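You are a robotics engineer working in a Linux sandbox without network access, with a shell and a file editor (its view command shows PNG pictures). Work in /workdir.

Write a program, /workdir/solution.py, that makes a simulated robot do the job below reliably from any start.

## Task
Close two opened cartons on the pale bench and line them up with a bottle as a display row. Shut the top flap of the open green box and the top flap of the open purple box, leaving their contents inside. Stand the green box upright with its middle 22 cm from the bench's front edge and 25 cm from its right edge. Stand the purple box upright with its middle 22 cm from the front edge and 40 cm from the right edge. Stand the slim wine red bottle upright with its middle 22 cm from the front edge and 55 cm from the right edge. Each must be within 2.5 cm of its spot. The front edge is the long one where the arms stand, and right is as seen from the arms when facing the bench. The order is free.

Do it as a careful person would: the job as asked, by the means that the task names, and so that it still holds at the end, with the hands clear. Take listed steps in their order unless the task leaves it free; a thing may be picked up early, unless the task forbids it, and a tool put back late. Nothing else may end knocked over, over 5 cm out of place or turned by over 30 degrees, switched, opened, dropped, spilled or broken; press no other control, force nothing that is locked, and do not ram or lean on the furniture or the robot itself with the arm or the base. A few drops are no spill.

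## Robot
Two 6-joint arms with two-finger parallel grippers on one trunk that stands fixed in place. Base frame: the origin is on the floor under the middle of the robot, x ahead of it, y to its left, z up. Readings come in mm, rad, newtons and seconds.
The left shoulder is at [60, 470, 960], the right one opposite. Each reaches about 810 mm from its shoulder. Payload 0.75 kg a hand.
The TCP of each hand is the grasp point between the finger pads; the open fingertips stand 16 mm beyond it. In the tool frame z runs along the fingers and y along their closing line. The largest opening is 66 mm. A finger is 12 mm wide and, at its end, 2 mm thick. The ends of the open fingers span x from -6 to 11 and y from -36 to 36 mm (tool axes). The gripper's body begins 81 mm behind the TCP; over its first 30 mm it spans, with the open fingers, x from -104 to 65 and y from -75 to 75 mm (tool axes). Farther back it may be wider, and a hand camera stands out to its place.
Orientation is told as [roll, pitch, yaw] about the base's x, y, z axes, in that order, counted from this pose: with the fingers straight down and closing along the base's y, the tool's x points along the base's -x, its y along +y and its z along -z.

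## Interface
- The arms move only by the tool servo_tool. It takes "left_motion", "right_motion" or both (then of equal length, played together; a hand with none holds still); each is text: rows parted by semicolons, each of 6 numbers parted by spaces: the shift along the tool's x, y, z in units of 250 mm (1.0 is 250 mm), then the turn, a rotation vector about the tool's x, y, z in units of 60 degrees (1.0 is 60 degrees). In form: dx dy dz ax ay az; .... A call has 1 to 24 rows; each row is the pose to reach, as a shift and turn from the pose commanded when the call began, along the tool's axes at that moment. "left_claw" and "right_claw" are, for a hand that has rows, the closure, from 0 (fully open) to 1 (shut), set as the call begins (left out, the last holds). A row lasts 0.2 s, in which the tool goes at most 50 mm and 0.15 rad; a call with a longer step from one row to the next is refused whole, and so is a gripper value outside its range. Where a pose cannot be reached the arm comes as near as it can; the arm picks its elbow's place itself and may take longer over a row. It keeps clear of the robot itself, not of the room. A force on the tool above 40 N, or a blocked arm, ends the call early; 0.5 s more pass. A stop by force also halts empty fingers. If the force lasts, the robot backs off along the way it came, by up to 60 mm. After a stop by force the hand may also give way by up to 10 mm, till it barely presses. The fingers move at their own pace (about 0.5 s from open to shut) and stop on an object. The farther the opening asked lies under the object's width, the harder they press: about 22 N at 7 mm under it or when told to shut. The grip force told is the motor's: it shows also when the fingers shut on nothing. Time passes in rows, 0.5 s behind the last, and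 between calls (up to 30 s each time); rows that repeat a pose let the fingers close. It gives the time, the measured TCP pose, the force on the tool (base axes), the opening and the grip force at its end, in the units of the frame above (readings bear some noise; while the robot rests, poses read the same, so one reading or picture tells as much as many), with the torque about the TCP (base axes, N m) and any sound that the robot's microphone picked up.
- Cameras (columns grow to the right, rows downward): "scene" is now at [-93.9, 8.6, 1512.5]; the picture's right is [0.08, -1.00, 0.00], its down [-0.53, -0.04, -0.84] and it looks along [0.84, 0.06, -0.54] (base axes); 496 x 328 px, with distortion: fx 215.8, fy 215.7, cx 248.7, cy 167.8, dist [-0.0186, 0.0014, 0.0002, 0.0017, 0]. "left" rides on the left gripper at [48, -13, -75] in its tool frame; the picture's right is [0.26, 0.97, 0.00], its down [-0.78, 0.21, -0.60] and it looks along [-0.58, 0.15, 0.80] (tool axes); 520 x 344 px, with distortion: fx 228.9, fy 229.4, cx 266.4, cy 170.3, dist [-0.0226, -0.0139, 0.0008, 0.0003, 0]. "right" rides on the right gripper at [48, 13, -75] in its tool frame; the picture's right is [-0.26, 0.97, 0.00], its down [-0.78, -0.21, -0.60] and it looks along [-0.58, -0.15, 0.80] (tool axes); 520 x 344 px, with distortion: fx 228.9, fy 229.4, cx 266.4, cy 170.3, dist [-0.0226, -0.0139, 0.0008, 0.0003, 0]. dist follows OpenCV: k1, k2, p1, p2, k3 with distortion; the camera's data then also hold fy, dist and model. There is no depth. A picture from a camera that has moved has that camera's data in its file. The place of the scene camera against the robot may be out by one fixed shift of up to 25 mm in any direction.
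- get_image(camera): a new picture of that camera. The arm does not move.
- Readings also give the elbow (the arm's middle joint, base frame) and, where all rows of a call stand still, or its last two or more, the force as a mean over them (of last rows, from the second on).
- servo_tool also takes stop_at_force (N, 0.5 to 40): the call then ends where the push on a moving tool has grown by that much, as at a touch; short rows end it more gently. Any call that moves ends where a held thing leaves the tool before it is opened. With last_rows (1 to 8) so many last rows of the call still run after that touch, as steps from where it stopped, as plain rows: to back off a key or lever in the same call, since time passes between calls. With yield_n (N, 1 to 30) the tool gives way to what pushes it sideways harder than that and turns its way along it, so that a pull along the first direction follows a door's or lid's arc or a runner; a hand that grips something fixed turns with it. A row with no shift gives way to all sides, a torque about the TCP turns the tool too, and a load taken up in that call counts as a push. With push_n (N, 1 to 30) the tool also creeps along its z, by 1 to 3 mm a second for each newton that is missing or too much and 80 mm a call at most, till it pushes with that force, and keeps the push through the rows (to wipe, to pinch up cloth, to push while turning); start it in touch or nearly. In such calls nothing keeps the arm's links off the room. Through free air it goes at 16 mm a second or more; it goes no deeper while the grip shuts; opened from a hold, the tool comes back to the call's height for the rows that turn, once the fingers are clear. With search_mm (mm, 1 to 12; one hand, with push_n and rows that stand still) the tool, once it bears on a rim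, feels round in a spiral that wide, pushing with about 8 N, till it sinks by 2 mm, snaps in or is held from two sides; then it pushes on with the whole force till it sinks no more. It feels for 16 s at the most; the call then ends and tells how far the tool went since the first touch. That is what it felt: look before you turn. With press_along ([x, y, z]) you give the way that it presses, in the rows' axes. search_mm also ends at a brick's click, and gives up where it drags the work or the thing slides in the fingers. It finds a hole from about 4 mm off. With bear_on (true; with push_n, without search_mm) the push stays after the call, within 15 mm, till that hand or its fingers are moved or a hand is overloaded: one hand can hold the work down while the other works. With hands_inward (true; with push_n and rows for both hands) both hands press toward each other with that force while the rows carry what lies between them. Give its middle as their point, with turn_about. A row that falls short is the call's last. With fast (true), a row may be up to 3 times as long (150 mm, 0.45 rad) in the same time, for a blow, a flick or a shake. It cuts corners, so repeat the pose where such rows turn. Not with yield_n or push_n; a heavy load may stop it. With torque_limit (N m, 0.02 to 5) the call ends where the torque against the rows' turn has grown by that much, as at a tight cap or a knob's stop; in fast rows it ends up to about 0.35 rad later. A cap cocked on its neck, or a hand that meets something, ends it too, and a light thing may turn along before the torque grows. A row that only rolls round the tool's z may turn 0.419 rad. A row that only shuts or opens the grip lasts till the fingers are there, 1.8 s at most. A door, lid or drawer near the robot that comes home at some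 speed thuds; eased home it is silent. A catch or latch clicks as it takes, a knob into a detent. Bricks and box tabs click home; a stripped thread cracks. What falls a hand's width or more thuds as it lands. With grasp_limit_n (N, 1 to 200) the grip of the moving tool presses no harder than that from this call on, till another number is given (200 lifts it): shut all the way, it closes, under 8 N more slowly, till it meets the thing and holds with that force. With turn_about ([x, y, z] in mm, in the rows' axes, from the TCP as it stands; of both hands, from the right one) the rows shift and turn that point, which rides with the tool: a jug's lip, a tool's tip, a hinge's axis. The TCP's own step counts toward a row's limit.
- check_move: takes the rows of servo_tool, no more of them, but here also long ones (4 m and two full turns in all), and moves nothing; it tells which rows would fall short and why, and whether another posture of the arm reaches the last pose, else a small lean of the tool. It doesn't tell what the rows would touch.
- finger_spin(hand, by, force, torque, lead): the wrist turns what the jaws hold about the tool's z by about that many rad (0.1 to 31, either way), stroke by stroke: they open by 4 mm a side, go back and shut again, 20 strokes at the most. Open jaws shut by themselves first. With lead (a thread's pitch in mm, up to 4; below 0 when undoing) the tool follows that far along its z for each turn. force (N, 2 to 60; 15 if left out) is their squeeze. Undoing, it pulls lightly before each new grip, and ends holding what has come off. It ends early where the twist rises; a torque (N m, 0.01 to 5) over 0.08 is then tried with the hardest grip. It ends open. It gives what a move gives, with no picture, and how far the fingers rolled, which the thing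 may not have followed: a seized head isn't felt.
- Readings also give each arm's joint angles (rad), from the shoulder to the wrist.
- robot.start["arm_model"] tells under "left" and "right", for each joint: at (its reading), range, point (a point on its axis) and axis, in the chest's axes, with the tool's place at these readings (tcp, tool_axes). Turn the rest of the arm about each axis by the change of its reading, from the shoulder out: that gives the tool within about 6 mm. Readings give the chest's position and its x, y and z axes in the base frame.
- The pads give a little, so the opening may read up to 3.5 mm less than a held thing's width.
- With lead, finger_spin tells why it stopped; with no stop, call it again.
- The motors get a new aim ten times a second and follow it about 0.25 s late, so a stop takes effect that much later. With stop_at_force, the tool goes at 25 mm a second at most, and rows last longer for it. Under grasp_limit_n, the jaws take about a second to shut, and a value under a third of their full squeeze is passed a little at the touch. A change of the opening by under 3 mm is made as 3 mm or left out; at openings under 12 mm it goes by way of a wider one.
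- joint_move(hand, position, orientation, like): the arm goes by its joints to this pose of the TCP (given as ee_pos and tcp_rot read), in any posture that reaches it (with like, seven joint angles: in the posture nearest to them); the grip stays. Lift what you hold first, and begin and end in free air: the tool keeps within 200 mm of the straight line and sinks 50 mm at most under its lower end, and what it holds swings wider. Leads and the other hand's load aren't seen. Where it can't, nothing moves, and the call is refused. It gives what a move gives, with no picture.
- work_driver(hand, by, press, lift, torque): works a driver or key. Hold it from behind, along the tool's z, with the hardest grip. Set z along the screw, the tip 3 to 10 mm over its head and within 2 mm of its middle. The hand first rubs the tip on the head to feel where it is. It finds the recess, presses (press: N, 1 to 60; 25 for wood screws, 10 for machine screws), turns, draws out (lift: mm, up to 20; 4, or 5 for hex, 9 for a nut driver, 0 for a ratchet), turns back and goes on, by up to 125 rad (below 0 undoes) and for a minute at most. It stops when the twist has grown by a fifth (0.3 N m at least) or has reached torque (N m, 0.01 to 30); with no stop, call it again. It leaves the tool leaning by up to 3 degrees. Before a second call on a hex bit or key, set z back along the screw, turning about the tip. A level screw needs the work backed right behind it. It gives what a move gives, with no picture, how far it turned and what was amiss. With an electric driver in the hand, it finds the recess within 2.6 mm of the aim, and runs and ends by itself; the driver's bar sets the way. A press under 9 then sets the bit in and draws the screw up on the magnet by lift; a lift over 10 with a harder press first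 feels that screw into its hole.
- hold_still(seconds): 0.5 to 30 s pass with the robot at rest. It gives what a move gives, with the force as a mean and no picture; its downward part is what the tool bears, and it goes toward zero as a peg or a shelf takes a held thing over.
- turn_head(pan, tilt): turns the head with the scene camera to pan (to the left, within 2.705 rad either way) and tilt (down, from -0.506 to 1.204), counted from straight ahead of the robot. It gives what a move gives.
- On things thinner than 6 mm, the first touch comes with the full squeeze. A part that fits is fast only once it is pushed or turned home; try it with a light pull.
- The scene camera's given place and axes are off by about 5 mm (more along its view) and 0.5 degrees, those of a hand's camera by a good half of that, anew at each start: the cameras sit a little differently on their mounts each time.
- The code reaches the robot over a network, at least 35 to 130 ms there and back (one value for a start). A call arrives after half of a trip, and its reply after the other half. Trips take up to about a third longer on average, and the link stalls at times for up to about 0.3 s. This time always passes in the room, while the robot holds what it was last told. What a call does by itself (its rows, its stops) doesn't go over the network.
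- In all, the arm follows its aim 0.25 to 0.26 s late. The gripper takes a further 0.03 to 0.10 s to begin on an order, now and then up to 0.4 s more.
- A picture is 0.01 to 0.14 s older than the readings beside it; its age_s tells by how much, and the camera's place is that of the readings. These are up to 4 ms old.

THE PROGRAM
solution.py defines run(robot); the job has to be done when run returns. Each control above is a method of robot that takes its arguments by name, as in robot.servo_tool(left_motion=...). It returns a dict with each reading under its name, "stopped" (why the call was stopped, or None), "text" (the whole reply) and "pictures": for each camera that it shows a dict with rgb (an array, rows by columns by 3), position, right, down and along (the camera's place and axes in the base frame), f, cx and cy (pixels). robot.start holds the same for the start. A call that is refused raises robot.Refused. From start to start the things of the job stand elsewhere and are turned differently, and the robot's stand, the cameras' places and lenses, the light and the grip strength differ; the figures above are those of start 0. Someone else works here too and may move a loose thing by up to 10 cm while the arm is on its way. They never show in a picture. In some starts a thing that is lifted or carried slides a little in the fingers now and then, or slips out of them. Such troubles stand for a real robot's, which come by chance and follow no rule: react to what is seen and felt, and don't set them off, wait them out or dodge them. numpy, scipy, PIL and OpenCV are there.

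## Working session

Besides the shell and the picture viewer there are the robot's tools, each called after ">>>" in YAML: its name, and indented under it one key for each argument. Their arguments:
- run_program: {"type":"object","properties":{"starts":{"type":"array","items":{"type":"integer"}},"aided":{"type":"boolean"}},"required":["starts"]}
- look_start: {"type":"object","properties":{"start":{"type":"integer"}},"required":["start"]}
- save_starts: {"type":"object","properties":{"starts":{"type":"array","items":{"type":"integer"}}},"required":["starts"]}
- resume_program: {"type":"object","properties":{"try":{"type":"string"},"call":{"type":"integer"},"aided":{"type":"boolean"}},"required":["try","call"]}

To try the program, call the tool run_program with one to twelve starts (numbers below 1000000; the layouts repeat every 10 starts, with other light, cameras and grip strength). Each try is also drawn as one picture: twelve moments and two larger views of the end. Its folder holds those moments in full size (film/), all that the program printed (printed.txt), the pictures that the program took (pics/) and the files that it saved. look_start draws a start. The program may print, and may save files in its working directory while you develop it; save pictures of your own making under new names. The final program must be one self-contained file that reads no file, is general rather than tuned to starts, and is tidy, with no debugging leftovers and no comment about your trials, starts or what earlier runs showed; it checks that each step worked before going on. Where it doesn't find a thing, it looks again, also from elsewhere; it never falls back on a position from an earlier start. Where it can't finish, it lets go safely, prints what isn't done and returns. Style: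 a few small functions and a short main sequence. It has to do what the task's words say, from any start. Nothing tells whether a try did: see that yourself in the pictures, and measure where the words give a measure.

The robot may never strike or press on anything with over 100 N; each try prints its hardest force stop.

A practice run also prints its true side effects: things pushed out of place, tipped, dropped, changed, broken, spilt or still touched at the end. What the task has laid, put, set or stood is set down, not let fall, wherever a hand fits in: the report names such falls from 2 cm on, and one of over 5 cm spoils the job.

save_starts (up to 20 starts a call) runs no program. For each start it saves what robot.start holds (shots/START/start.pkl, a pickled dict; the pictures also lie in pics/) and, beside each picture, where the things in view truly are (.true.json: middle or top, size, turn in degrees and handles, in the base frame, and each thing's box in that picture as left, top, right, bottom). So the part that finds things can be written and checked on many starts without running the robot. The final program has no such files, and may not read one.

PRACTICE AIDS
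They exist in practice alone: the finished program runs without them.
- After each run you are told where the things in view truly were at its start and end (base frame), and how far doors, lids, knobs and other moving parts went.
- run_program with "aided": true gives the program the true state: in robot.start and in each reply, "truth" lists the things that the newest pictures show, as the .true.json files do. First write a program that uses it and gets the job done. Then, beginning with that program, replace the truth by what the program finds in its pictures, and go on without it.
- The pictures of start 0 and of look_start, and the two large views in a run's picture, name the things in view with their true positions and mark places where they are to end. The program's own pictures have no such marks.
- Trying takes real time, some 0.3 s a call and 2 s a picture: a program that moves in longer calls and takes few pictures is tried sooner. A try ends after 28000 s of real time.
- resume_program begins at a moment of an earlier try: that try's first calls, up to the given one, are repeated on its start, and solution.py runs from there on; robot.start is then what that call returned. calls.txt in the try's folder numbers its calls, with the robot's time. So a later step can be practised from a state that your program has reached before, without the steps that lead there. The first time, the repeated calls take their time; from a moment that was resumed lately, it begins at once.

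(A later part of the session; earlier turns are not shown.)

>>> run_program:
  starts: [1,2,5,4,3,7,9,20,21,22]
  aided: true

```text
start 1: the program ran to its end; ended at 272 s after 175 calls; force stops 0; side effects: none; picture: runs/010_start1/film.png
truly, at the start (base frame, mm): locked wine red rinse bottle middle [456.0, 185.0, 987.0], turned -165.0 degrees; bench front strip top [420.0, 300.0, 860.0], turned -90.0 degrees; sage green hair oil box flap middle [357.0, 54.0, 1034.0], turned to 120.0 degrees (shut 0.0, open 160.0); plum shampoo box flap middle [337.0, -89.0, 1099.0], turned to 120.0 degrees (shut 0.0, open 160.0); plum shampoo box middle [337.0, -130.0, 966.0], turned 0.0 degrees; sage green hair oil box middle [357.0, 20.0, 936.0], turned 0.0 degrees; repair shampoo flask middle [337.0, -130.0, 964.0], turned 0.0 degrees; check scale tare button middle [604.0, 305.0, 879.0], slid to -0.0 (shut 0.0, open 2.0)
truly, at the end (base frame, mm): locked wine red rinse bottle middle [509.0, 96.0, 987.0], turned 171.0 degrees; bench front strip top [420.0, 300.0, 860.0], turned -90.0 degrees; sage green hair oil box flap middle [507.0, -207.0, 1012.0], turned to -0.0 degrees (shut 0.0, open 160.0); plum shampoo box flap middle [513.0, -49.0, 1073.0], turned to -0.0 degrees (shut 0.0, open 160.0); plum shampoo box middle [513.0, -47.0, 966.0], turned 1.0 degrees; sage green hair oil box middle [507.0, -205.0, 936.0], turned 1.0 degrees
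truly, parts that move: sage green hair oil box flap turns from 0 (shut) to 160 (open) degrees: 120 at the start, -0 to 120 on the way, -0 at the end; plum shampoo box flap turns from 0 (shut) to 160 (open) degrees: 120 at the start, -0 to 120 on the way, -0 at the end; check scale tare button slides from 0 (shut) to 2 (open) mm: -0 at the start, -0 to -0 on the way, -0 at the end; hair mask flip lid turns from 0 (shut) to 150 (open) degrees: -0 at the start, -0 to -0 on the way, -0 at the end; conditioner flip lid turns from 0 (shut) to 150 (open) degrees: -0 at the start, -0 to -0 on the way, -0 at the end; conditioner flip lid turns from 0 (shut) to 150 (open) degrees: -0 at the start, -0 to -0 on the way, -0 at the end; conditioner flip lid turns from 0 (shut) to 150 (open) degrees: -0 at the start, -0 to -0 on the way, -0 at the end; conditioner flip lid turns from 0 (shut) to 150 (open) degrees: -0 at the start, -0 to -0 on the way, -0 at the end
-----------------------------------------------------------------------------------------------------------------------------------------------------------------------------------------------------------------------------------------------------------------------------------------------------------------------------------------------------------------------------------------------------------------------------------------------------------------------------------------------------------------------------------------------------------------------------------------------------------------------------------------------------------------------------------------------------------------------------------------------------------------------------------------------------------------------------------------------------------------------------------------------------------------------------------------------------------------------------------------------------------------------------------------------------------------------------------------------------------------------------------------------------------------------------------------------------------------------------------------------------------------------------------------------------------------------------------------------------------------------------------------------------------------------------------------------------------------------------------------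----------------------------------------------------------------------------------------------------------------------------------------------------------------------------------------------------------------------------------------------------------------------------------------------------------------------------------------------------------------------------------------------------------------------------------------------------------------------------------------------------------------------------------------------------------------------------------------------------------------------------------------------------------------------------------------------------------------------------------------------------------------------------------------------------------------------------------------------------------------------------------------------------------------------------------------------------------------------------------------------------------------------------------------------------------------------------------------------------------

start 2: the program ran to its end; ended at 270 s after 177 calls; force stops 0; side effects: none; picture: runs/010_start2/film.png
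truly, at the start (base frame, mm): locked wine red rinse bottle middle [479.0, 222.0, 987.0], turned -104.0 degrees; bench front strip top [470.0, 350.0, 860.0], turned -90.0 degrees; sage green hair oil box flap middle [409.0, 104.0, 1034.0], turned to 120.0 degrees (shut 0.0, open 160.0); plum shampoo box flap middle [389.0, -39.0, 1099.0], turned to 120.0 degrees (shut 0.0, open 160.0); plum shampoo box middle [389.0, -80.0, 966.0], turned 0.0 degrees; sage green hair oil box middle [409.0, 70.0, 936.0], turned 0.0 degrees
truly, at the end (base frame, mm): locked wine red rinse bottle middle [555.0, 146.0, 988.0], turned -126.0 degrees; bench front strip top [470.0, 350.0, 860.0], turned -90.0 degrees; sage green hair oil box flap middle [563.0, -152.0, 1012.0], turned to -0.0 degrees (shut 0.0, open 160.0); plum shampoo box flap middle [560.0, 1.0, 1073.0], turned to -0.0 degrees (shut 0.0, open 160.0); plum shampoo box middle [560.0, 3.0, 966.0], turned 1.0 degrees; sage green hair oil box middle [562.0, -150.0, 936.0], turned 1.0 degrees
truly, parts that move: sage green hair oil box flap turns from 0 (shut) to 160 (open) degrees: 120 at the start, -0 to 120 on the way, -0 at the end; plum shampoo box flap turns from 0 (shut) to 160 (open) degrees: 120 at the start, -0 to 120 on the way, -0 at the end; hair mask flip lid turns from 0 (shut) to 150 (open) degrees: -0 at the start, -0 to -0 on the way, -0 at the end; check scale tare button slides from 0 (shut) to 2 (open) mm: -0 at the start, -0 to -0 on the way, -0 at the end; conditioner flip lid turns from 0 (shut) to 150 (open) degrees: -0 at the start, -0 to -0 on the way, -0 at the end; conditioner flip lid turns from 0 (shut) to 150 (open) degrees: -0 at the start, -0 to -0 on the way, -0 at the end; conditioner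 flip lid turns from 0 (shut) to 150 (open) degrees: -0 at the start, -0 to -0 on the way, -0 at the end; conditioner flip lid turns from 0 (shut) to 150 (open) degrees: -0 at the start, -0 to -0 on the way, -0 at the end
------------------------------------------------------------------------------------------------------------------------------------------------------------------------------------------------------------------------------------------------------------------------------------------------------------------------------------------------------------------------------------------------------------------------------------------------------------------------------------------------------------------------------------------------------------------------------------------------------------------------------------------------------------------------------------------------------------------------------------------------------------------------------------------------------------------------------------------------------------------------------------------------------------------------------------------------------------------------------------------------------------------------------------------------------------------------------------------------------------------------------------------------------------------------------------------------------------------------------------------------------------------------------------------------------------------------------------------------------------------------------------------------------------------------------------------------------------------------------------------------------------------------------------------------------------------------------------------------------------------------------------------------------------------------------------------------------------------------------------------------------------------------------------------------------------------------------------------------------------------------------------------------------------------------------------------------------------------------------------------------------------------------------------------------------------------------------------------------------------------------------------------------------------------------------------------------------------------------------------------------------------------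---------------------------------------------------------------------------------------------------------------------------------------------------------------------------------------------------------------------------------------------------------------------------------------------------------------------------------

start 5: the program ran to its end; ended at 267 s after 171 calls; force stops 0; side effects: none; picture: runs/010_start5/film.png
truly, at the start (base frame, mm): locked wine red rinse bottle middle [423.0, 196.0, 987.0], turned 120.0 degrees; bench front strip top [420.0, 300.0, 860.0], turned -90.0 degrees; sage green hair oil box flap middle [457.0, 54.0, 1034.0], turned to 120.0 degrees (shut 0.0, open 160.0); plum shampoo box flap middle [437.0, -89.0, 1099.0], turned to 120.0 degrees (shut 0.0, open 160.0); plum shampoo box middle [437.0, -130.0, 966.0], turned 0.0 degrees; sage green hair oil box middle [457.0, 20.0, 936.0], turned 0.0 degrees; repair shampoo flask middle [437.0, -130.0, 964.0], turned 0.0 degrees
truly, at the end (base frame, mm): locked wine red rinse bottle middle [501.0, 108.0, 987.0], turned 118.0 degrees; bench front strip top [420.0, 300.0, 860.0], turned -90.0 degrees; sage green hair oil box flap middle [513.0, -202.0, 1012.0], turned to -0.0 degrees (shut 0.0, open 160.0); plum shampoo box flap middle [510.0, -51.0, 1073.0], turned to -0.0 degrees (shut 0.0, open 160.0); plum shampoo box middle [510.0, -49.0, 966.0], turned 0.0 degrees; sage green hair oil box middle [513.0, -200.0, 936.0], turned 0.0 degrees
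truly, parts that move: sage green hair oil box flap turns from 0 (shut) to 160 (open) degrees: 120 at the start, -0 to 120.1 on the way, -0 at the end; plum shampoo box flap turns from 0 (shut) to 160 (open) degrees: 120 at the start, -0 to 120 on the way, -0 at the end; check scale tare button slides from 0 (shut) to 2 (open) mm: -0 at the start, -0 to -0 on the way, -0 at the end; hair mask flip lid turns from 0 (shut) to 150 (open) degrees: -0 at the start, -0 to -0 on the way, -0 at the end; conditioner flip lid turns from 0 (shut) to 150 (open) degrees: -0 at the start, -0 to -0 on the way, -0 at the end; copper brown shampoo bottle pump slides from 0 (shut) to 8 (open) mm: -0 at the start, -0 to -0 on the way, -0 at the end
---------------------------------------------------------------------------------------------------------------------------------------------------------------------------------------------------------------------------------------------------------------------------------------------------------------------------------------------------------------------------------------------------------------------------------------------------------------------------------------------------------------------------------------------------------------------------------------------------------------------------------------------------------------------------------------------------------------------------------------------------------------------------------------------------------------------------------------------------------------------------------------------------------------------------------------------------------------------------------------------------------------------------------------------------------------------------------------------------------------------------------------------------------------------------------------------------------------------------------------------------------------------------------------------------------------------------------------------------------------------------------------------------------------------------------------------------------------------------------------------------------------------------------------------------------------------------------------------------------------------------------------------------------------------------------------------------------------------------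------------------------------------------------------------------------------------------------------------------------------------------------------------------------------------------------------------------------------------------------------------------------------------------------------------------------------------------------------------------------------------------------------------------------------------------------------------------------------------------------------------------------------------------------------------------------------------------------------------------------------------------------------------------------------------------------------------------------------------------------------------------------------------------------------------------------------------------------------------------------

start 4: the program ran to its end; ended at 282 s after 177 calls; force stops 0; side effects: none; picture: runs/010_start4/film.png
truly, at the start (base frame, mm): locked wine red rinse bottle middle [415.0, 174.0, 987.0], turned -110.0 degrees; bench front strip top [470.0, 300.0, 860.0], turned -90.0 degrees; sage green hair oil box flap middle [517.0, 54.0, 1034.0], turned to 120.0 degrees (shut 0.0, open 160.0); plum shampoo box flap middle [497.0, -89.0, 1099.0], turned to 120.0 degrees (shut 0.0, open 160.0); plum shampoo box middle [497.0, -130.0, 966.0], turned 0.0 degrees; sage green hair oil box middle [517.0, 20.0, 936.0], turned 0.0 degrees
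truly, at the end (base frame, mm): locked wine red rinse bottle middle [556.0, 95.0, 987.0], turned -108.0 degrees; bench front strip top [470.0, 300.0, 860.0], turned -90.0 degrees; sage green hair oil box flap middle [556.0, -200.0, 1012.0], turned to -0.0 degrees (shut 0.0, open 160.0); plum shampoo box flap middle [544.0, -48.0, 1073.0], turned to -0.0 degrees (shut 0.0, open 160.0); plum shampoo box middle [543.0, -46.0, 966.0], turned 2.0 degrees; sage green hair oil box middle [556.0, -198.0, 936.0], turned -1.0 degrees
truly, parts that move: sage green hair oil box flap turns from 0 (shut) to 160 (open) degrees: 120 at the start, -0 to 120.1 on the way, -0 at the end; plum shampoo box flap turns from 0 (shut) to 160 (open) degrees: 120 at the start, -0 to 120 on the way, -0 at the end; check scale tare button slides from 0 (shut) to 2 (open) mm: -0 at the start, -0 to -0 on the way, -0 at the end; hair mask flip lid turns from 0 (shut) to 150 (open) degrees: -0 at the start, -0 to -0 on the way, -0 at the end; conditioner flip lid turns from 0 (shut) to 150 (open) degrees: -0 at the start, -0 to -0 on the way, -0 at the end; copper brown shampoo bottle pump slides from 0 (shut) to 8 (open) mm: -0 at the start, -0 to -0 on the way, -0 at the end
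------------------------------------------------------------------------------------------------------------------------------------------------------------------------------------------------------------------------------------------------------------------------------------------------------------------------------------------------------------------------------------------------------------------------------------------------------------------------------------------------------------------------------------------------------------------------------------------------------------------------------------------------------------------------------------------------------------------------------------------------------------------------------------------------------------------------------------------------------------------------------------------------------------------------------------------------------------------------------------------------------------------------------------------------------------------------------------------------------------------------------------------------------------------------------------------------------------------------------------------------------------------------------------------------------------------------------------------------------------------------------------------------------------------------------------------------------------------------------------------------------------------------------------------------------------------------------------------------------------------------------------------------------------------------------------------------------------------------------------------------------------------------------------------------------------------------------------------------------------------------------------------------------------------------------------------------------------------------------------------------------------------------------------------------------------------------------------------------------------------------------------------------------------------------------------------------------------------------------------------------------------------------------------------------------------------------------------------------------------------------------------------------------------------------------------------------------------------------------------------------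---------------------------------------------------------------------------------------------------

start 3: the program ran to its end; ended at 265 s after 175 calls; force stops 0; side effects: none; picture: runs/010_start3/film.png
truly, at the start (base frame, mm): locked wine red rinse bottle middle [533.0, 186.0, 987.0], turned 96.0 degrees; bench front strip top [470.0, 300.0, 860.0], turned -90.0 degrees; sage green hair oil box flap middle [423.0, 54.0, 1034.0], turned to 120.0 degrees (shut 0.0, open 160.0); plum shampoo box flap middle [403.0, -89.0, 1099.0], turned to 120.0 degrees (shut 0.0, open 160.0); plum shampoo box middle [403.0, -130.0, 966.0], turned 0.0 degrees; sage green hair oil box middle [423.0, 20.0, 936.0], turned 0.0 degrees; repair shampoo flask middle [403.0, -130.0, 964.0], turned 0.0 degrees
truly, at the end (base frame, mm): locked wine red rinse bottle middle [567.0, 91.0, 987.0], turned 74.0 degrees; bench front strip top [470.0, 300.0, 860.0], turned -90.0 degrees; sage green hair oil box flap middle [559.0, -205.0, 1012.0], turned to -0.0 degrees (shut 0.0, open 160.0); plum shampoo box flap middle [563.0, -53.0, 1073.0], turned to -0.0 degrees (shut 0.0, open 160.0); plum shampoo box middle [563.0, -51.0, 966.0], turned 0.0 degrees; sage green hair oil box middle [559.0, -203.0, 936.0], turned 0.0 degrees
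truly, parts that move: sage green hair oil box flap turns from 0 (shut) to 160 (open) degrees: 120 at the start, -0 to 120 on the way, -0 at the end; plum shampoo box flap turns from 0 (shut) to 160 (open) degrees: 120 at the start, -0 to 120 on the way, -0 at the end; check scale tare button slides from 0 (shut) to 2 (open) mm: -0 at the start, -0 to -0 on the way, -0 at the end; hair mask flip lid turns from 0 (shut) to 150 (open) degrees: -0 at the start, -0 to -0 on the way, -0 at the end; copper brown shampoo bottle pump slides from 0 (shut) to 8 (open) mm: -0 at the start, -0 to -0 on the way, -0 at the end; conditioner flip lid turns from 0 (shut) to 150 (open) degrees: -0 at the start, -0 to -0 on the way, -0 at the end; conditioner flip lid turns from 0 (shut) to 150 (open) degrees: -0 at the start, -0 to -0 on the way, -0 at the end; conditioner flip lid turns from 0 (shut) to 150 (open) degrees: -0 at the start, -0 to -0 on the way, -0 at the end
-----------------------------------------------------------------------------------------------------------------------------------------------------------------------------------------------------------------------------------------------------------------------------------------------------------------------------------------------------------------------------------------------------------------------------------------------------------------------------------------------------------------------------------------------------------------------------------------------------------------------------------------------------------------------------------------------------------------------------------------------------------------------------------------------------------------------------------------------------------------------------------------------------------------------------------------------------------------------------------------------------------------------------------------------------------------------------------------------------------------------------------------------------------------------------------------------------------------------------------------------------------------------------------------------------------------------------------------------------------------------------------------------------------------------------------------------------------------------------------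----------------------------------------------------------------------------------------------------------------------------------------------------------------------------------------------------------------------------------------------------------------------------------------------------------------------------------------------------------------------------------------------------------------------------------------------------------------------------------------------------------------------------------------------------------------------------------------------------------------------------------------------------------------------------------------------------------------------------------------------------------------------------------------------------------------------------------------------------------------------------------------------------------------------------------------------------------------------------------------------------------------------------------------------------------------------------------------------------------------

start 7: the program ran to its end; ended at 267 s after 176 calls; force stops 0; side effects: none; picture: runs/010_start7/film.png
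truly, at the start (base frame, mm): locked wine red rinse bottle middle [479.0, 189.0, 987.0], turned -77.0 degrees; bench front strip top [470.0, 300.0, 860.0], turned -90.0 degrees; sage green hair oil box flap middle [402.0, 54.0, 1034.0], turned to 120.0 degrees (shut 0.0, open 160.0); plum shampoo box flap middle [382.0, -89.0, 1099.0], turned to 120.0 degrees (shut 0.0, open 160.0); plum shampoo box middle [382.0, -130.0, 966.0], turned 0.0 degrees; sage green hair oil box middle [402.0, 20.0, 936.0], turned 0.0 degrees; repair shampoo flask middle [382.0, -130.0, 964.0], turned 0.0 degrees
truly, at the end (base frame, mm): locked wine red rinse bottle middle [553.0, 88.0, 987.0], turned -100.0 degrees; bench front strip top [470.0, 300.0, 860.0], turned -90.0 degrees; sage green hair oil box flap middle [559.0, -207.0, 1012.0], turned to -0.0 degrees (shut 0.0, open 160.0); plum shampoo box flap middle [559.0, -53.0, 1073.0], turned to -0.0 degrees (shut 0.0, open 160.0); plum shampoo box middle [559.0, -51.0, 966.0], turned 1.0 degrees; sage green hair oil box middle [559.0, -205.0, 936.0], turned -1.0 degrees
truly, parts that move: sage green hair oil box flap turns from 0 (shut) to 160 (open) degrees: 120 at the start, -0 to 120 on the way, -0 at the end; plum shampoo box flap turns from 0 (shut) to 160 (open) degrees: 120 at the start, -0 to 120 on the way, -0 at the end; hair mask flip lid turns from 0 (shut) to 150 (open) degrees: -0 at the start, -0 to -0 on the way, -0 at the end; check scale tare button slides from 0 (shut) to 2 (open) mm: -0 at the start, -0 to -0 on the way, -0 at the end; conditioner flip lid turns from 0 (shut) to 150 (open) degrees: -0 at the start, -0 to -0 on the way, -0 at the end; conditioner flip lid turns from 0 (shut) to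 150 (open) degrees: -0 at the start, -0 to -0 on the way, -0 at the end; conditioner flip lid turns from 0 (shut) to 150 (open) degrees: -0 at the start, -0 to -0 on the way, -0 at the end; conditioner flip lid turns from 0 (shut) to 150 (open) degrees: -0 at the start, -0 to -0 on the way, -0 at the end
-----------------------------------------------------------------------------------------------------------------------------------------------------------------------------------------------------------------------------------------------------------------------------------------------------------------------------------------------------------------------------------------------------------------------------------------------------------------------------------------------------------------------------------------------------------------------------------------------------------------------------------------------------------------------------------------------------------------------------------------------------------------------------------------------------------------------------------------------------------------------------------------------------------------------------------------------------------------------------------------------------------------------------------------------------------------------------------------------------------------------------------------------------------------------------------------------------------------------------------------------------------------------------------------------------------------------------------------------------------------------------------------------------------------------------------------------------------------------------------------------------------------------------------------------------------------------------------------------------------------------------------------------------------------------------------------------------------------------------------------------------------------------------------------------------------------------------------------------------------------------------------------------------------------------------------------------------------------------------------------------------------------------------------------------------------------------------------------------------------------------------------------------------------------------------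----------------------------------------------------------------------------------------------------------------------------------------------------------------------------------------------------------------------------------------------------------------------------------------------------------------------------------------------------------------------------------------------------------------------

start 9: the program ran to its end; ended at 270 s after 171 calls; force stops 0; side effects: none; picture: runs/010_start9/film.png
truly, at the start (base frame, mm): locked wine red rinse bottle middle [437.0, 179.0, 987.0], turned 4.0 degrees; bench front strip top [470.0, 300.0, 860.0], turned -90.0 degrees; sage green hair oil box flap middle [513.0, 54.0, 1034.0], turned to 120.0 degrees (shut 0.0, open 160.0); plum shampoo box flap middle [493.0, -89.0, 1099.0], turned to 120.0 degrees (shut 0.0, open 160.0); plum shampoo box middle [493.0, -130.0, 966.0], turned 0.0 degrees; sage green hair oil box middle [513.0, 20.0, 936.0], turned 0.0 degrees; repair shampoo flask middle [493.0, -130.0, 964.0], turned 0.0 degrees
truly, at the end (base frame, mm): locked wine red rinse bottle middle [558.0, 90.0, 987.0], turned 4.0 degrees; bench front strip top [470.0, 300.0, 860.0], turned -90.0 degrees; sage green hair oil box flap middle [557.0, -200.0, 1012.0], turned to -0.0 degrees (shut 0.0, open 160.0); plum shampoo box flap middle [558.0, -52.0, 1073.0], turned to -0.0 degrees (shut 0.0, open 160.0); plum shampoo box middle [558.0, -50.0, 966.0], turned 0.0 degrees; sage green hair oil box middle [557.0, -198.0, 936.0], turned -1.0 degrees
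truly, parts that move: sage green hair oil box flap turns from 0 (shut) to 160 (open) degrees: 120 at the start, -0 to 120.1 on the way, -0 at the end; plum shampoo box flap turns from 0 (shut) to 160 (open) degrees: 120 at the start, -0 to 120 on the way, -0 at the end; check scale tare button slides from 0 (shut) to 2 (open) mm: -0 at the start, -0 to -0 on the way, -0 at the end; hair mask flip lid turns from 0 (shut) to 150 (open) degrees: -0 at the start, -0 to -0 on the way, -0 at the end; conditioner flip lid turns from 0 (shut) to 150 (open) degrees: -0 at the start, -0 to -0 on the way, -0 at the end; copper brown shampoo bottle pump slides from 0 (shut) to 8 (open) mm: -0 at the start, -0 to -0 on the way, -0 at the end
---------------------------------------------------------------------------------------------------------------------------------------------------------------------------------------------------------------------------------------------------------------------------------------------------------------------------------------------------------------------------------------------------------------------------------------------------------------------------------------------------------------------------------------------------------------------------------------------------------------------------------------------------------------------------------------------------------------------------------------------------------------------------------------------------------------------------------------------------------------------------------------------------------------------------------------------------------------------------------------------------------------------------------------------------------------------------------------------------------------------------------------------------------------------------------------------------------------------------------------------------------------------------------------------------------------------------------------------------------------------------------------------------------------------------------------------------------------------------------------------------------------------------------------------------------------------------------------------------------------------------------------------------------------------------------------------------------------------------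------------------------------------------------------------------------------------------------------------------------------------------------------------------------------------------------------------------------------------------------------------------------------------------------------------------------------------------------------------------------------------------------------------------------------------------------------------------------------------------------------------------------------------------------------------------------------------------------------------------------------------------------------------------------------------------------------------------------------------------------------------------------------------------------------------------------------------------------------------------------

start 20: the program ran to its end; ended at 274 s after 172 calls; force stops 0; side effects: none; picture: runs/010_start20/film.png
truly, at the start (base frame, mm): locked wine red rinse bottle middle [424.0, 243.0, 987.0], turned 157.0 degrees; bench front strip top [470.0, 350.0, 860.0], turned -90.0 degrees; sage green hair oil box flap middle [531.0, 104.0, 1034.0], turned to 120.0 degrees (shut 0.0, open 160.0); plum shampoo box flap middle [511.0, -39.0, 1099.0], turned to 120.0 degrees (shut 0.0, open 160.0); plum shampoo box middle [511.0, -80.0, 966.0], turned 0.0 degrees; sage green hair oil box middle [531.0, 70.0, 936.0], turned 0.0 degrees
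truly, at the end (base frame, mm): locked wine red rinse bottle middle [562.0, 145.0, 987.0], turned 157.0 degrees; bench front strip top [470.0, 350.0, 860.0], turned -90.0 degrees; sage green hair oil box flap middle [558.0, -153.0, 1012.0], turned to -0.0 degrees (shut 0.0, open 160.0); plum shampoo box flap middle [551.0, -18.0, 1073.0], turned to -0.0 degrees (shut 0.0, open 160.0); plum shampoo box middle [552.0, -16.0, 966.0], turned -4.0 degrees; sage green hair oil box middle [558.0, -151.0, 936.0], turned -2.0 degrees
truly, parts that move: sage green hair oil box flap turns from 0 (shut) to 160 (open) degrees: 120 at the start, -0 to 120.2 on the way, -0 at the end; plum shampoo box flap turns from 0 (shut) to 160 (open) degrees: 120 at the start, -0 to 120 on the way, -0 at the end; check scale tare button slides from 0 (shut) to 2 (open) mm: -0 at the start, -0 to -0 on the way, -0 at the end; hair mask flip lid turns from 0 (shut) to 150 (open) degrees: -0 at the start, -0 to -0 on the way, -0 at the end; copper brown shampoo bottle pump slides from 0 (shut) to 8 (open) mm: -0 at the start, -0 to -0 on the way, -0 at the end
-----------------------------------------------------------------------------------------------------------------------------------------------------------------------------------------------------------------------------------------------------------------------------------------------------------------------------------------------------------------------------------------------------------------------------------------------------------------------------------------------------------------------------------------------------------------------------------------------------------------------------------------------------------------------------------------------------------------------------------------------------------------------------------------------------------------------------------------------------------------------------------------------------------------------------------------------------------------------------------------------------------------------------------------------------------------------------------------------------------------------------------------------------------------------------------------------------------------------------------------------------------------------------------------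----------------------------------------------------------------------------------------------------------------------------------------------------------------------------------------------------------------------------------------------------------------------------------------------------------------------------------------------------------------------------------------------------------------------------------------------------------------------------------------------------------------------------------------------------------------------------------------------------------------------------------------------------------------------------------------------------------------------------------------------------------------------------------------------------------------------------------------------------------------------------------------------------------------------------------------------------------------------------------------------------------------------------------------------------------------------------------------------------------------------------------------------------------------------------------------------------------------------------------------------------------------------------------------------------------

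start 21: the program ran to its end; ended at 263 s after 175 calls; force stops 0; side effects: none; picture: runs/010_start21/film.png
truly, at the start (base frame, mm): locked wine red rinse bottle middle [456.0, 185.0, 987.0], turned -165.0 degrees; bench front strip top [420.0, 300.0, 860.0], turned -90.0 degrees; sage green hair oil box flap middle [357.0, 54.0, 1034.0], turned to 120.0 degrees (shut 0.0, open 160.0); plum shampoo box flap middle [337.0, -89.0, 1099.0], turned to 120.0 degrees (shut 0.0, open 160.0); plum shampoo box middle [337.0, -130.0, 966.0], turned 0.0 degrees; sage green hair oil box middle [357.0, 20.0, 936.0], turned 0.0 degrees; repair shampoo flask middle [337.0, -130.0, 964.0], turned 0.0 degrees
truly, at the end (base frame, mm): locked wine red rinse bottle middle [513.0, 102.0, 987.0], turned 173.0 degrees; bench front strip top [420.0, 300.0, 860.0], turned -90.0 degrees; sage green hair oil box flap middle [512.0, -203.0, 1012.0], turned to -0.0 degrees (shut 0.0, open 160.0); plum shampoo box flap middle [508.0, -50.0, 1073.0], turned to -0.0 degrees (shut 0.0, open 160.0); plum shampoo box middle [508.0, -48.0, 966.0], turned 1.0 degrees; sage green hair oil box middle [512.0, -201.0, 936.0], turned -1.0 degrees
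truly, parts that move: sage green hair oil box flap turns from 0 (shut) to 160 (open) degrees: 120 at the start, -0 to 120 on the way, -0 at the end; plum shampoo box flap turns from 0 (shut) to 160 (open) degrees: 120 at the start, -0 to 120 on the way, -0 at the end; hair mask flip lid turns from 0 (shut) to 150 (open) degrees: -0 at the start, -0 to -0 on the way, -0 at the end; check scale tare button slides from 0 (shut) to 2 (open) mm: -0 at the start, -0 to -0 on the way, -0 at the end; copper brown shampoo bottle pump slides from 0 (shut) to 8 (open) mm: -0 at the start, -0 to -0 on the way, -0 at the end; conditioner flip lid turns from 0 (shut) to 150 (open) degrees: -0 at the start, -0 to -0 on the way, -0 at the end; conditioner flip lid turns from 0 (shut) to 150 (open) degrees: -0 at the start, -0 to -0 on the way, -0 at the end; conditioner flip lid turns from 0 (shut) to 150 (open) degrees: -0 at the start, -0 to -0 on the way, -0 at the end
-----------------------------------------------------------------------------------------------------------------------------------------------------------------------------------------------------------------------------------------------------------------------------------------------------------------------------------------------------------------------------------------------------------------------------------------------------------------------------------------------------------------------------------------------------------------------------------------------------------------------------------------------------------------------------------------------------------------------------------------------------------------------------------------------------------------------------------------------------------------------------------------------------------------------------------------------------------------------------------------------------------------------------------------------------------------------------------------------------------------------------------------------------------------------------------------------------------------------------------------------------------------------------------------------------------------------------------------------------------------------------------------------------------------------------------------------------------------------------------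----------------------------------------------------------------------------------------------------------------------------------------------------------------------------------------------------------------------------------------------------------------------------------------------------------------------------------------------------------------------------------------------------------------------------------------------------------------------------------------------------------------------------------------------------------------------------------------------------------------------------------------------------------------------------------------------------------------------------------------------------------------------------------------------------------------------------------------------------------------------------------------------------------------------------------------------------------------------------------------------------------------------------------------------------------------------------------------------------------------

start 22: the program ran to its end; ended at 264 s after 176 calls; force stops 0; side effects: none; picture: runs/010_start22/film.png
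truly, at the start (base frame, mm): locked wine red rinse bottle middle [479.0, 222.0, 987.0], turned -104.0 degrees; bench front strip top [470.0, 350.0, 860.0], turned -90.0 degrees; sage green hair oil box flap middle [409.0, 104.0, 1034.0], turned to 120.0 degrees (shut 0.0, open 160.0); plum shampoo box flap middle [389.0, -39.0, 1099.0], turned to 120.0 degrees (shut 0.0, open 160.0); plum shampoo box middle [389.0, -80.0, 966.0], turned 0.0 degrees; sage green hair oil box middle [409.0, 70.0, 936.0], turned 0.0 degrees
truly, at the end (base frame, mm): locked wine red rinse bottle middle [555.0, 151.0, 987.0], turned -126.0 degrees; bench front strip top [470.0, 350.0, 860.0], turned -90.0 degrees; sage green hair oil box flap middle [561.0, -152.0, 1012.0], turned to -0.0 degrees (shut 0.0, open 160.0); plum shampoo box flap middle [563.0, 0.0, 1073.0], turned to -0.0 degrees (shut 0.0, open 160.0); plum shampoo box middle [563.0, 2.0, 966.0], turned 1.0 degrees; sage green hair oil box middle [561.0, -150.0, 936.0], turned 0.0 degrees
truly, parts that move: sage green hair oil box flap turns from 0 (shut) to 160 (open) degrees: 120 at the start, -0 to 120 on the way, -0 at the end; plum shampoo box flap turns from 0 (shut) to 160 (open) degrees: 120 at the start, -0 to 120 on the way, -0 at the end; hair mask flip lid turns from 0 (shut) to 150 (open) degrees: -0 at the start, -0 to -0 on the way, -0 at the end; check scale tare button slides from 0 (shut) to 2 (open) mm: -0 at the start, -0 to -0 on the way, -0 at the end; copper brown shampoo bottle pump slides from 0 (shut) to 8 (open) mm: -0 at the start, -0 to -0 on the way, -0 at the end; conditioner flip lid turns from 0 (shut) to 150 (open) degrees: -0 at the start, -0 to -0 on the way, -0 at the end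; conditioner flip lid turns from 0 (shut) to 150 (open) degrees: -0 at the start, -0 to -0 on the way, -0 at the end; conditioner flip lid turns from 0 (shut) to 150 (open) degrees: -0 at the start, -0 to -0 on the way, -0 at the end
-----------------------------------------------------------------------------------------------------------------------------------------------------------------------------------------------------------------------------------------------------------------------------------------------------------------------------------------------------------------------------------------------------------------------------------------------------------------------------------------------------------------------------------------------------------------------------------------------------------------------------------------------------------------------------------------------------------------------------------------------------------------------------------------------------------------------------------------------------------------------------------------------------------------------------------------------------------------------------------------------------------------------------------------------------------------------------------------------------------------------------------------------------------------------------------------------------------------------------------------------------------------------------------------------------------------------------------------------------------------------------------------------------------------------------------------------------------------------------------------------------------------------------------------------------------------------------------------------------------------------------------------------------------------------------------------------------------------------------------------------------------------------------------------------------------------------------------------------------------------------------------------------------------------------------------------------------------------------------------------------------------------------------------------------------------------------------------------------------------------------------------------------------------------------------------------------------------------------------------------------------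----------------------------------------------------------------------------------------------------------------------------------------------------------------------------------------------------------------------------------------------------------------------------------------------------------------------------------------------
```

```bash
cd /workdir/dev && export OMP_NUM_THREADS=1 && ls ../runs && python3 summ.py ../runs/010* 2>&1 | head -100
```

```text
002_start1
003_start3
004_start3
005_start3
006_start0
007_start14
008_start0
008_start1
008_start4
009_start1
009_start2
009_start4
009_start5
009_start6
009_start8
010_start1
010_start2
010_start20
010_start21
010_start22
010_start3
010_start4
010_start5
010_start7
010_start9
../runs/010_start1 lgs rps lbc rpc rgc rpc maxerr [2. 2. 8. 1. 1.] F 23 miss [ 9. 10. 18. 34.] {'g': 0.76, 'p': 0.88, 'b': 0.69} z 20.0 OK
../runs/010_start2 lgs rps lbc rpc rgc rpc maxerr [ 2.  2. 11.  1.  1.] F 28 miss [ 4.  5.  9. 19.] {'g': 0.8, 'p': 0.89, 'b': 0.65} z 22.0 OK
      [93] slide p [ 2.  1. -8.] tilt 3 z 12
../runs/010_start20 rps rgc rgs rpc rgc lbc maxerr [ 3.  3. 19.  1.  2.] F 30 miss [ 4.  4.  7. 28.] {'p': 0.88, 'g': 0.77, 'b': 0.67} z 18.0 OK
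      [102] slide p [ -3.  -5. -25.] tilt 3 z 0
../runs/010_start21 lgs rps lbc rpc rgc rpc maxerr [3. 3. 8. 1. 1.] F 23 miss [ 4.  5. 12. 25.] {'g': 0.72, 'p': 0.89, 'b': 0.75} z 22.0 OK
      [88] slide p [ 1.  0. -7.] tilt 1 z 3
../runs/010_start22 lgs rps lbc rpc rgc rpc maxerr [ 3.  4. 11.  1.  1.] F 29 miss [ 6.  6.  7. 15.] {'g': 0.76, 'p': 0.95, 'b': 0.66} z 22.0 OK
../runs/010_start3 lgs rps lbc rpc rgc rpc maxerr [2. 2. 8. 1. 1.] F 24 miss [ 5.  5.  9. 14.] {'g': 0.77, 'p': 0.93, 'b': 0.8} z 22.0 OK
../runs/010_start4 rps rgc rgs rgs rpc rgc lbc maxerr [ 4.  3. 11.  1.  1.] F 27 miss [ 8.  9. 15. 32.] {'p': 0.86, 'g': 0.77, 'b': 0.8} z 21.0 OK
      [82] FLAP green box 120 true -0.0
      [82] Trying again: the flap of the green box is still up
../runs/010_start5 rps rpc rgc rgs rpc lbc maxerr [ 3.  5. 17.  1.  2.] F 24 miss [ 4.  5. 17. 22.] {'p': 0.88, 'g': 0.77, 'b': 0.63} z 24.0 OK
      [38] slide p [ 1.  1. -6.] tilt 1 z 4
      [73] slide g [ 0.  0. -6.] tilt 1 z 10
      [157] slide b [ -6.   2. -24.] tilt 4 z -1
../runs/010_start7 lgs rps lbc rpc rgc rpc maxerr [3. 4. 9. 1. 1.] F 25 miss [ 4.  6.  7. 22.] {'g': 0.78, 'p': 0.89, 'b': 0.8} z 23.0 OK
../runs/010_start9 rps rgc rgs rpc rgc lbc maxerr [ 3.  2. 10.  1.  1.] F 29 miss [ 4.  5.  7. 27.] {'p': 0.91, 'g': 0.81, 'b': 0.68} z 19.0 OK
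```

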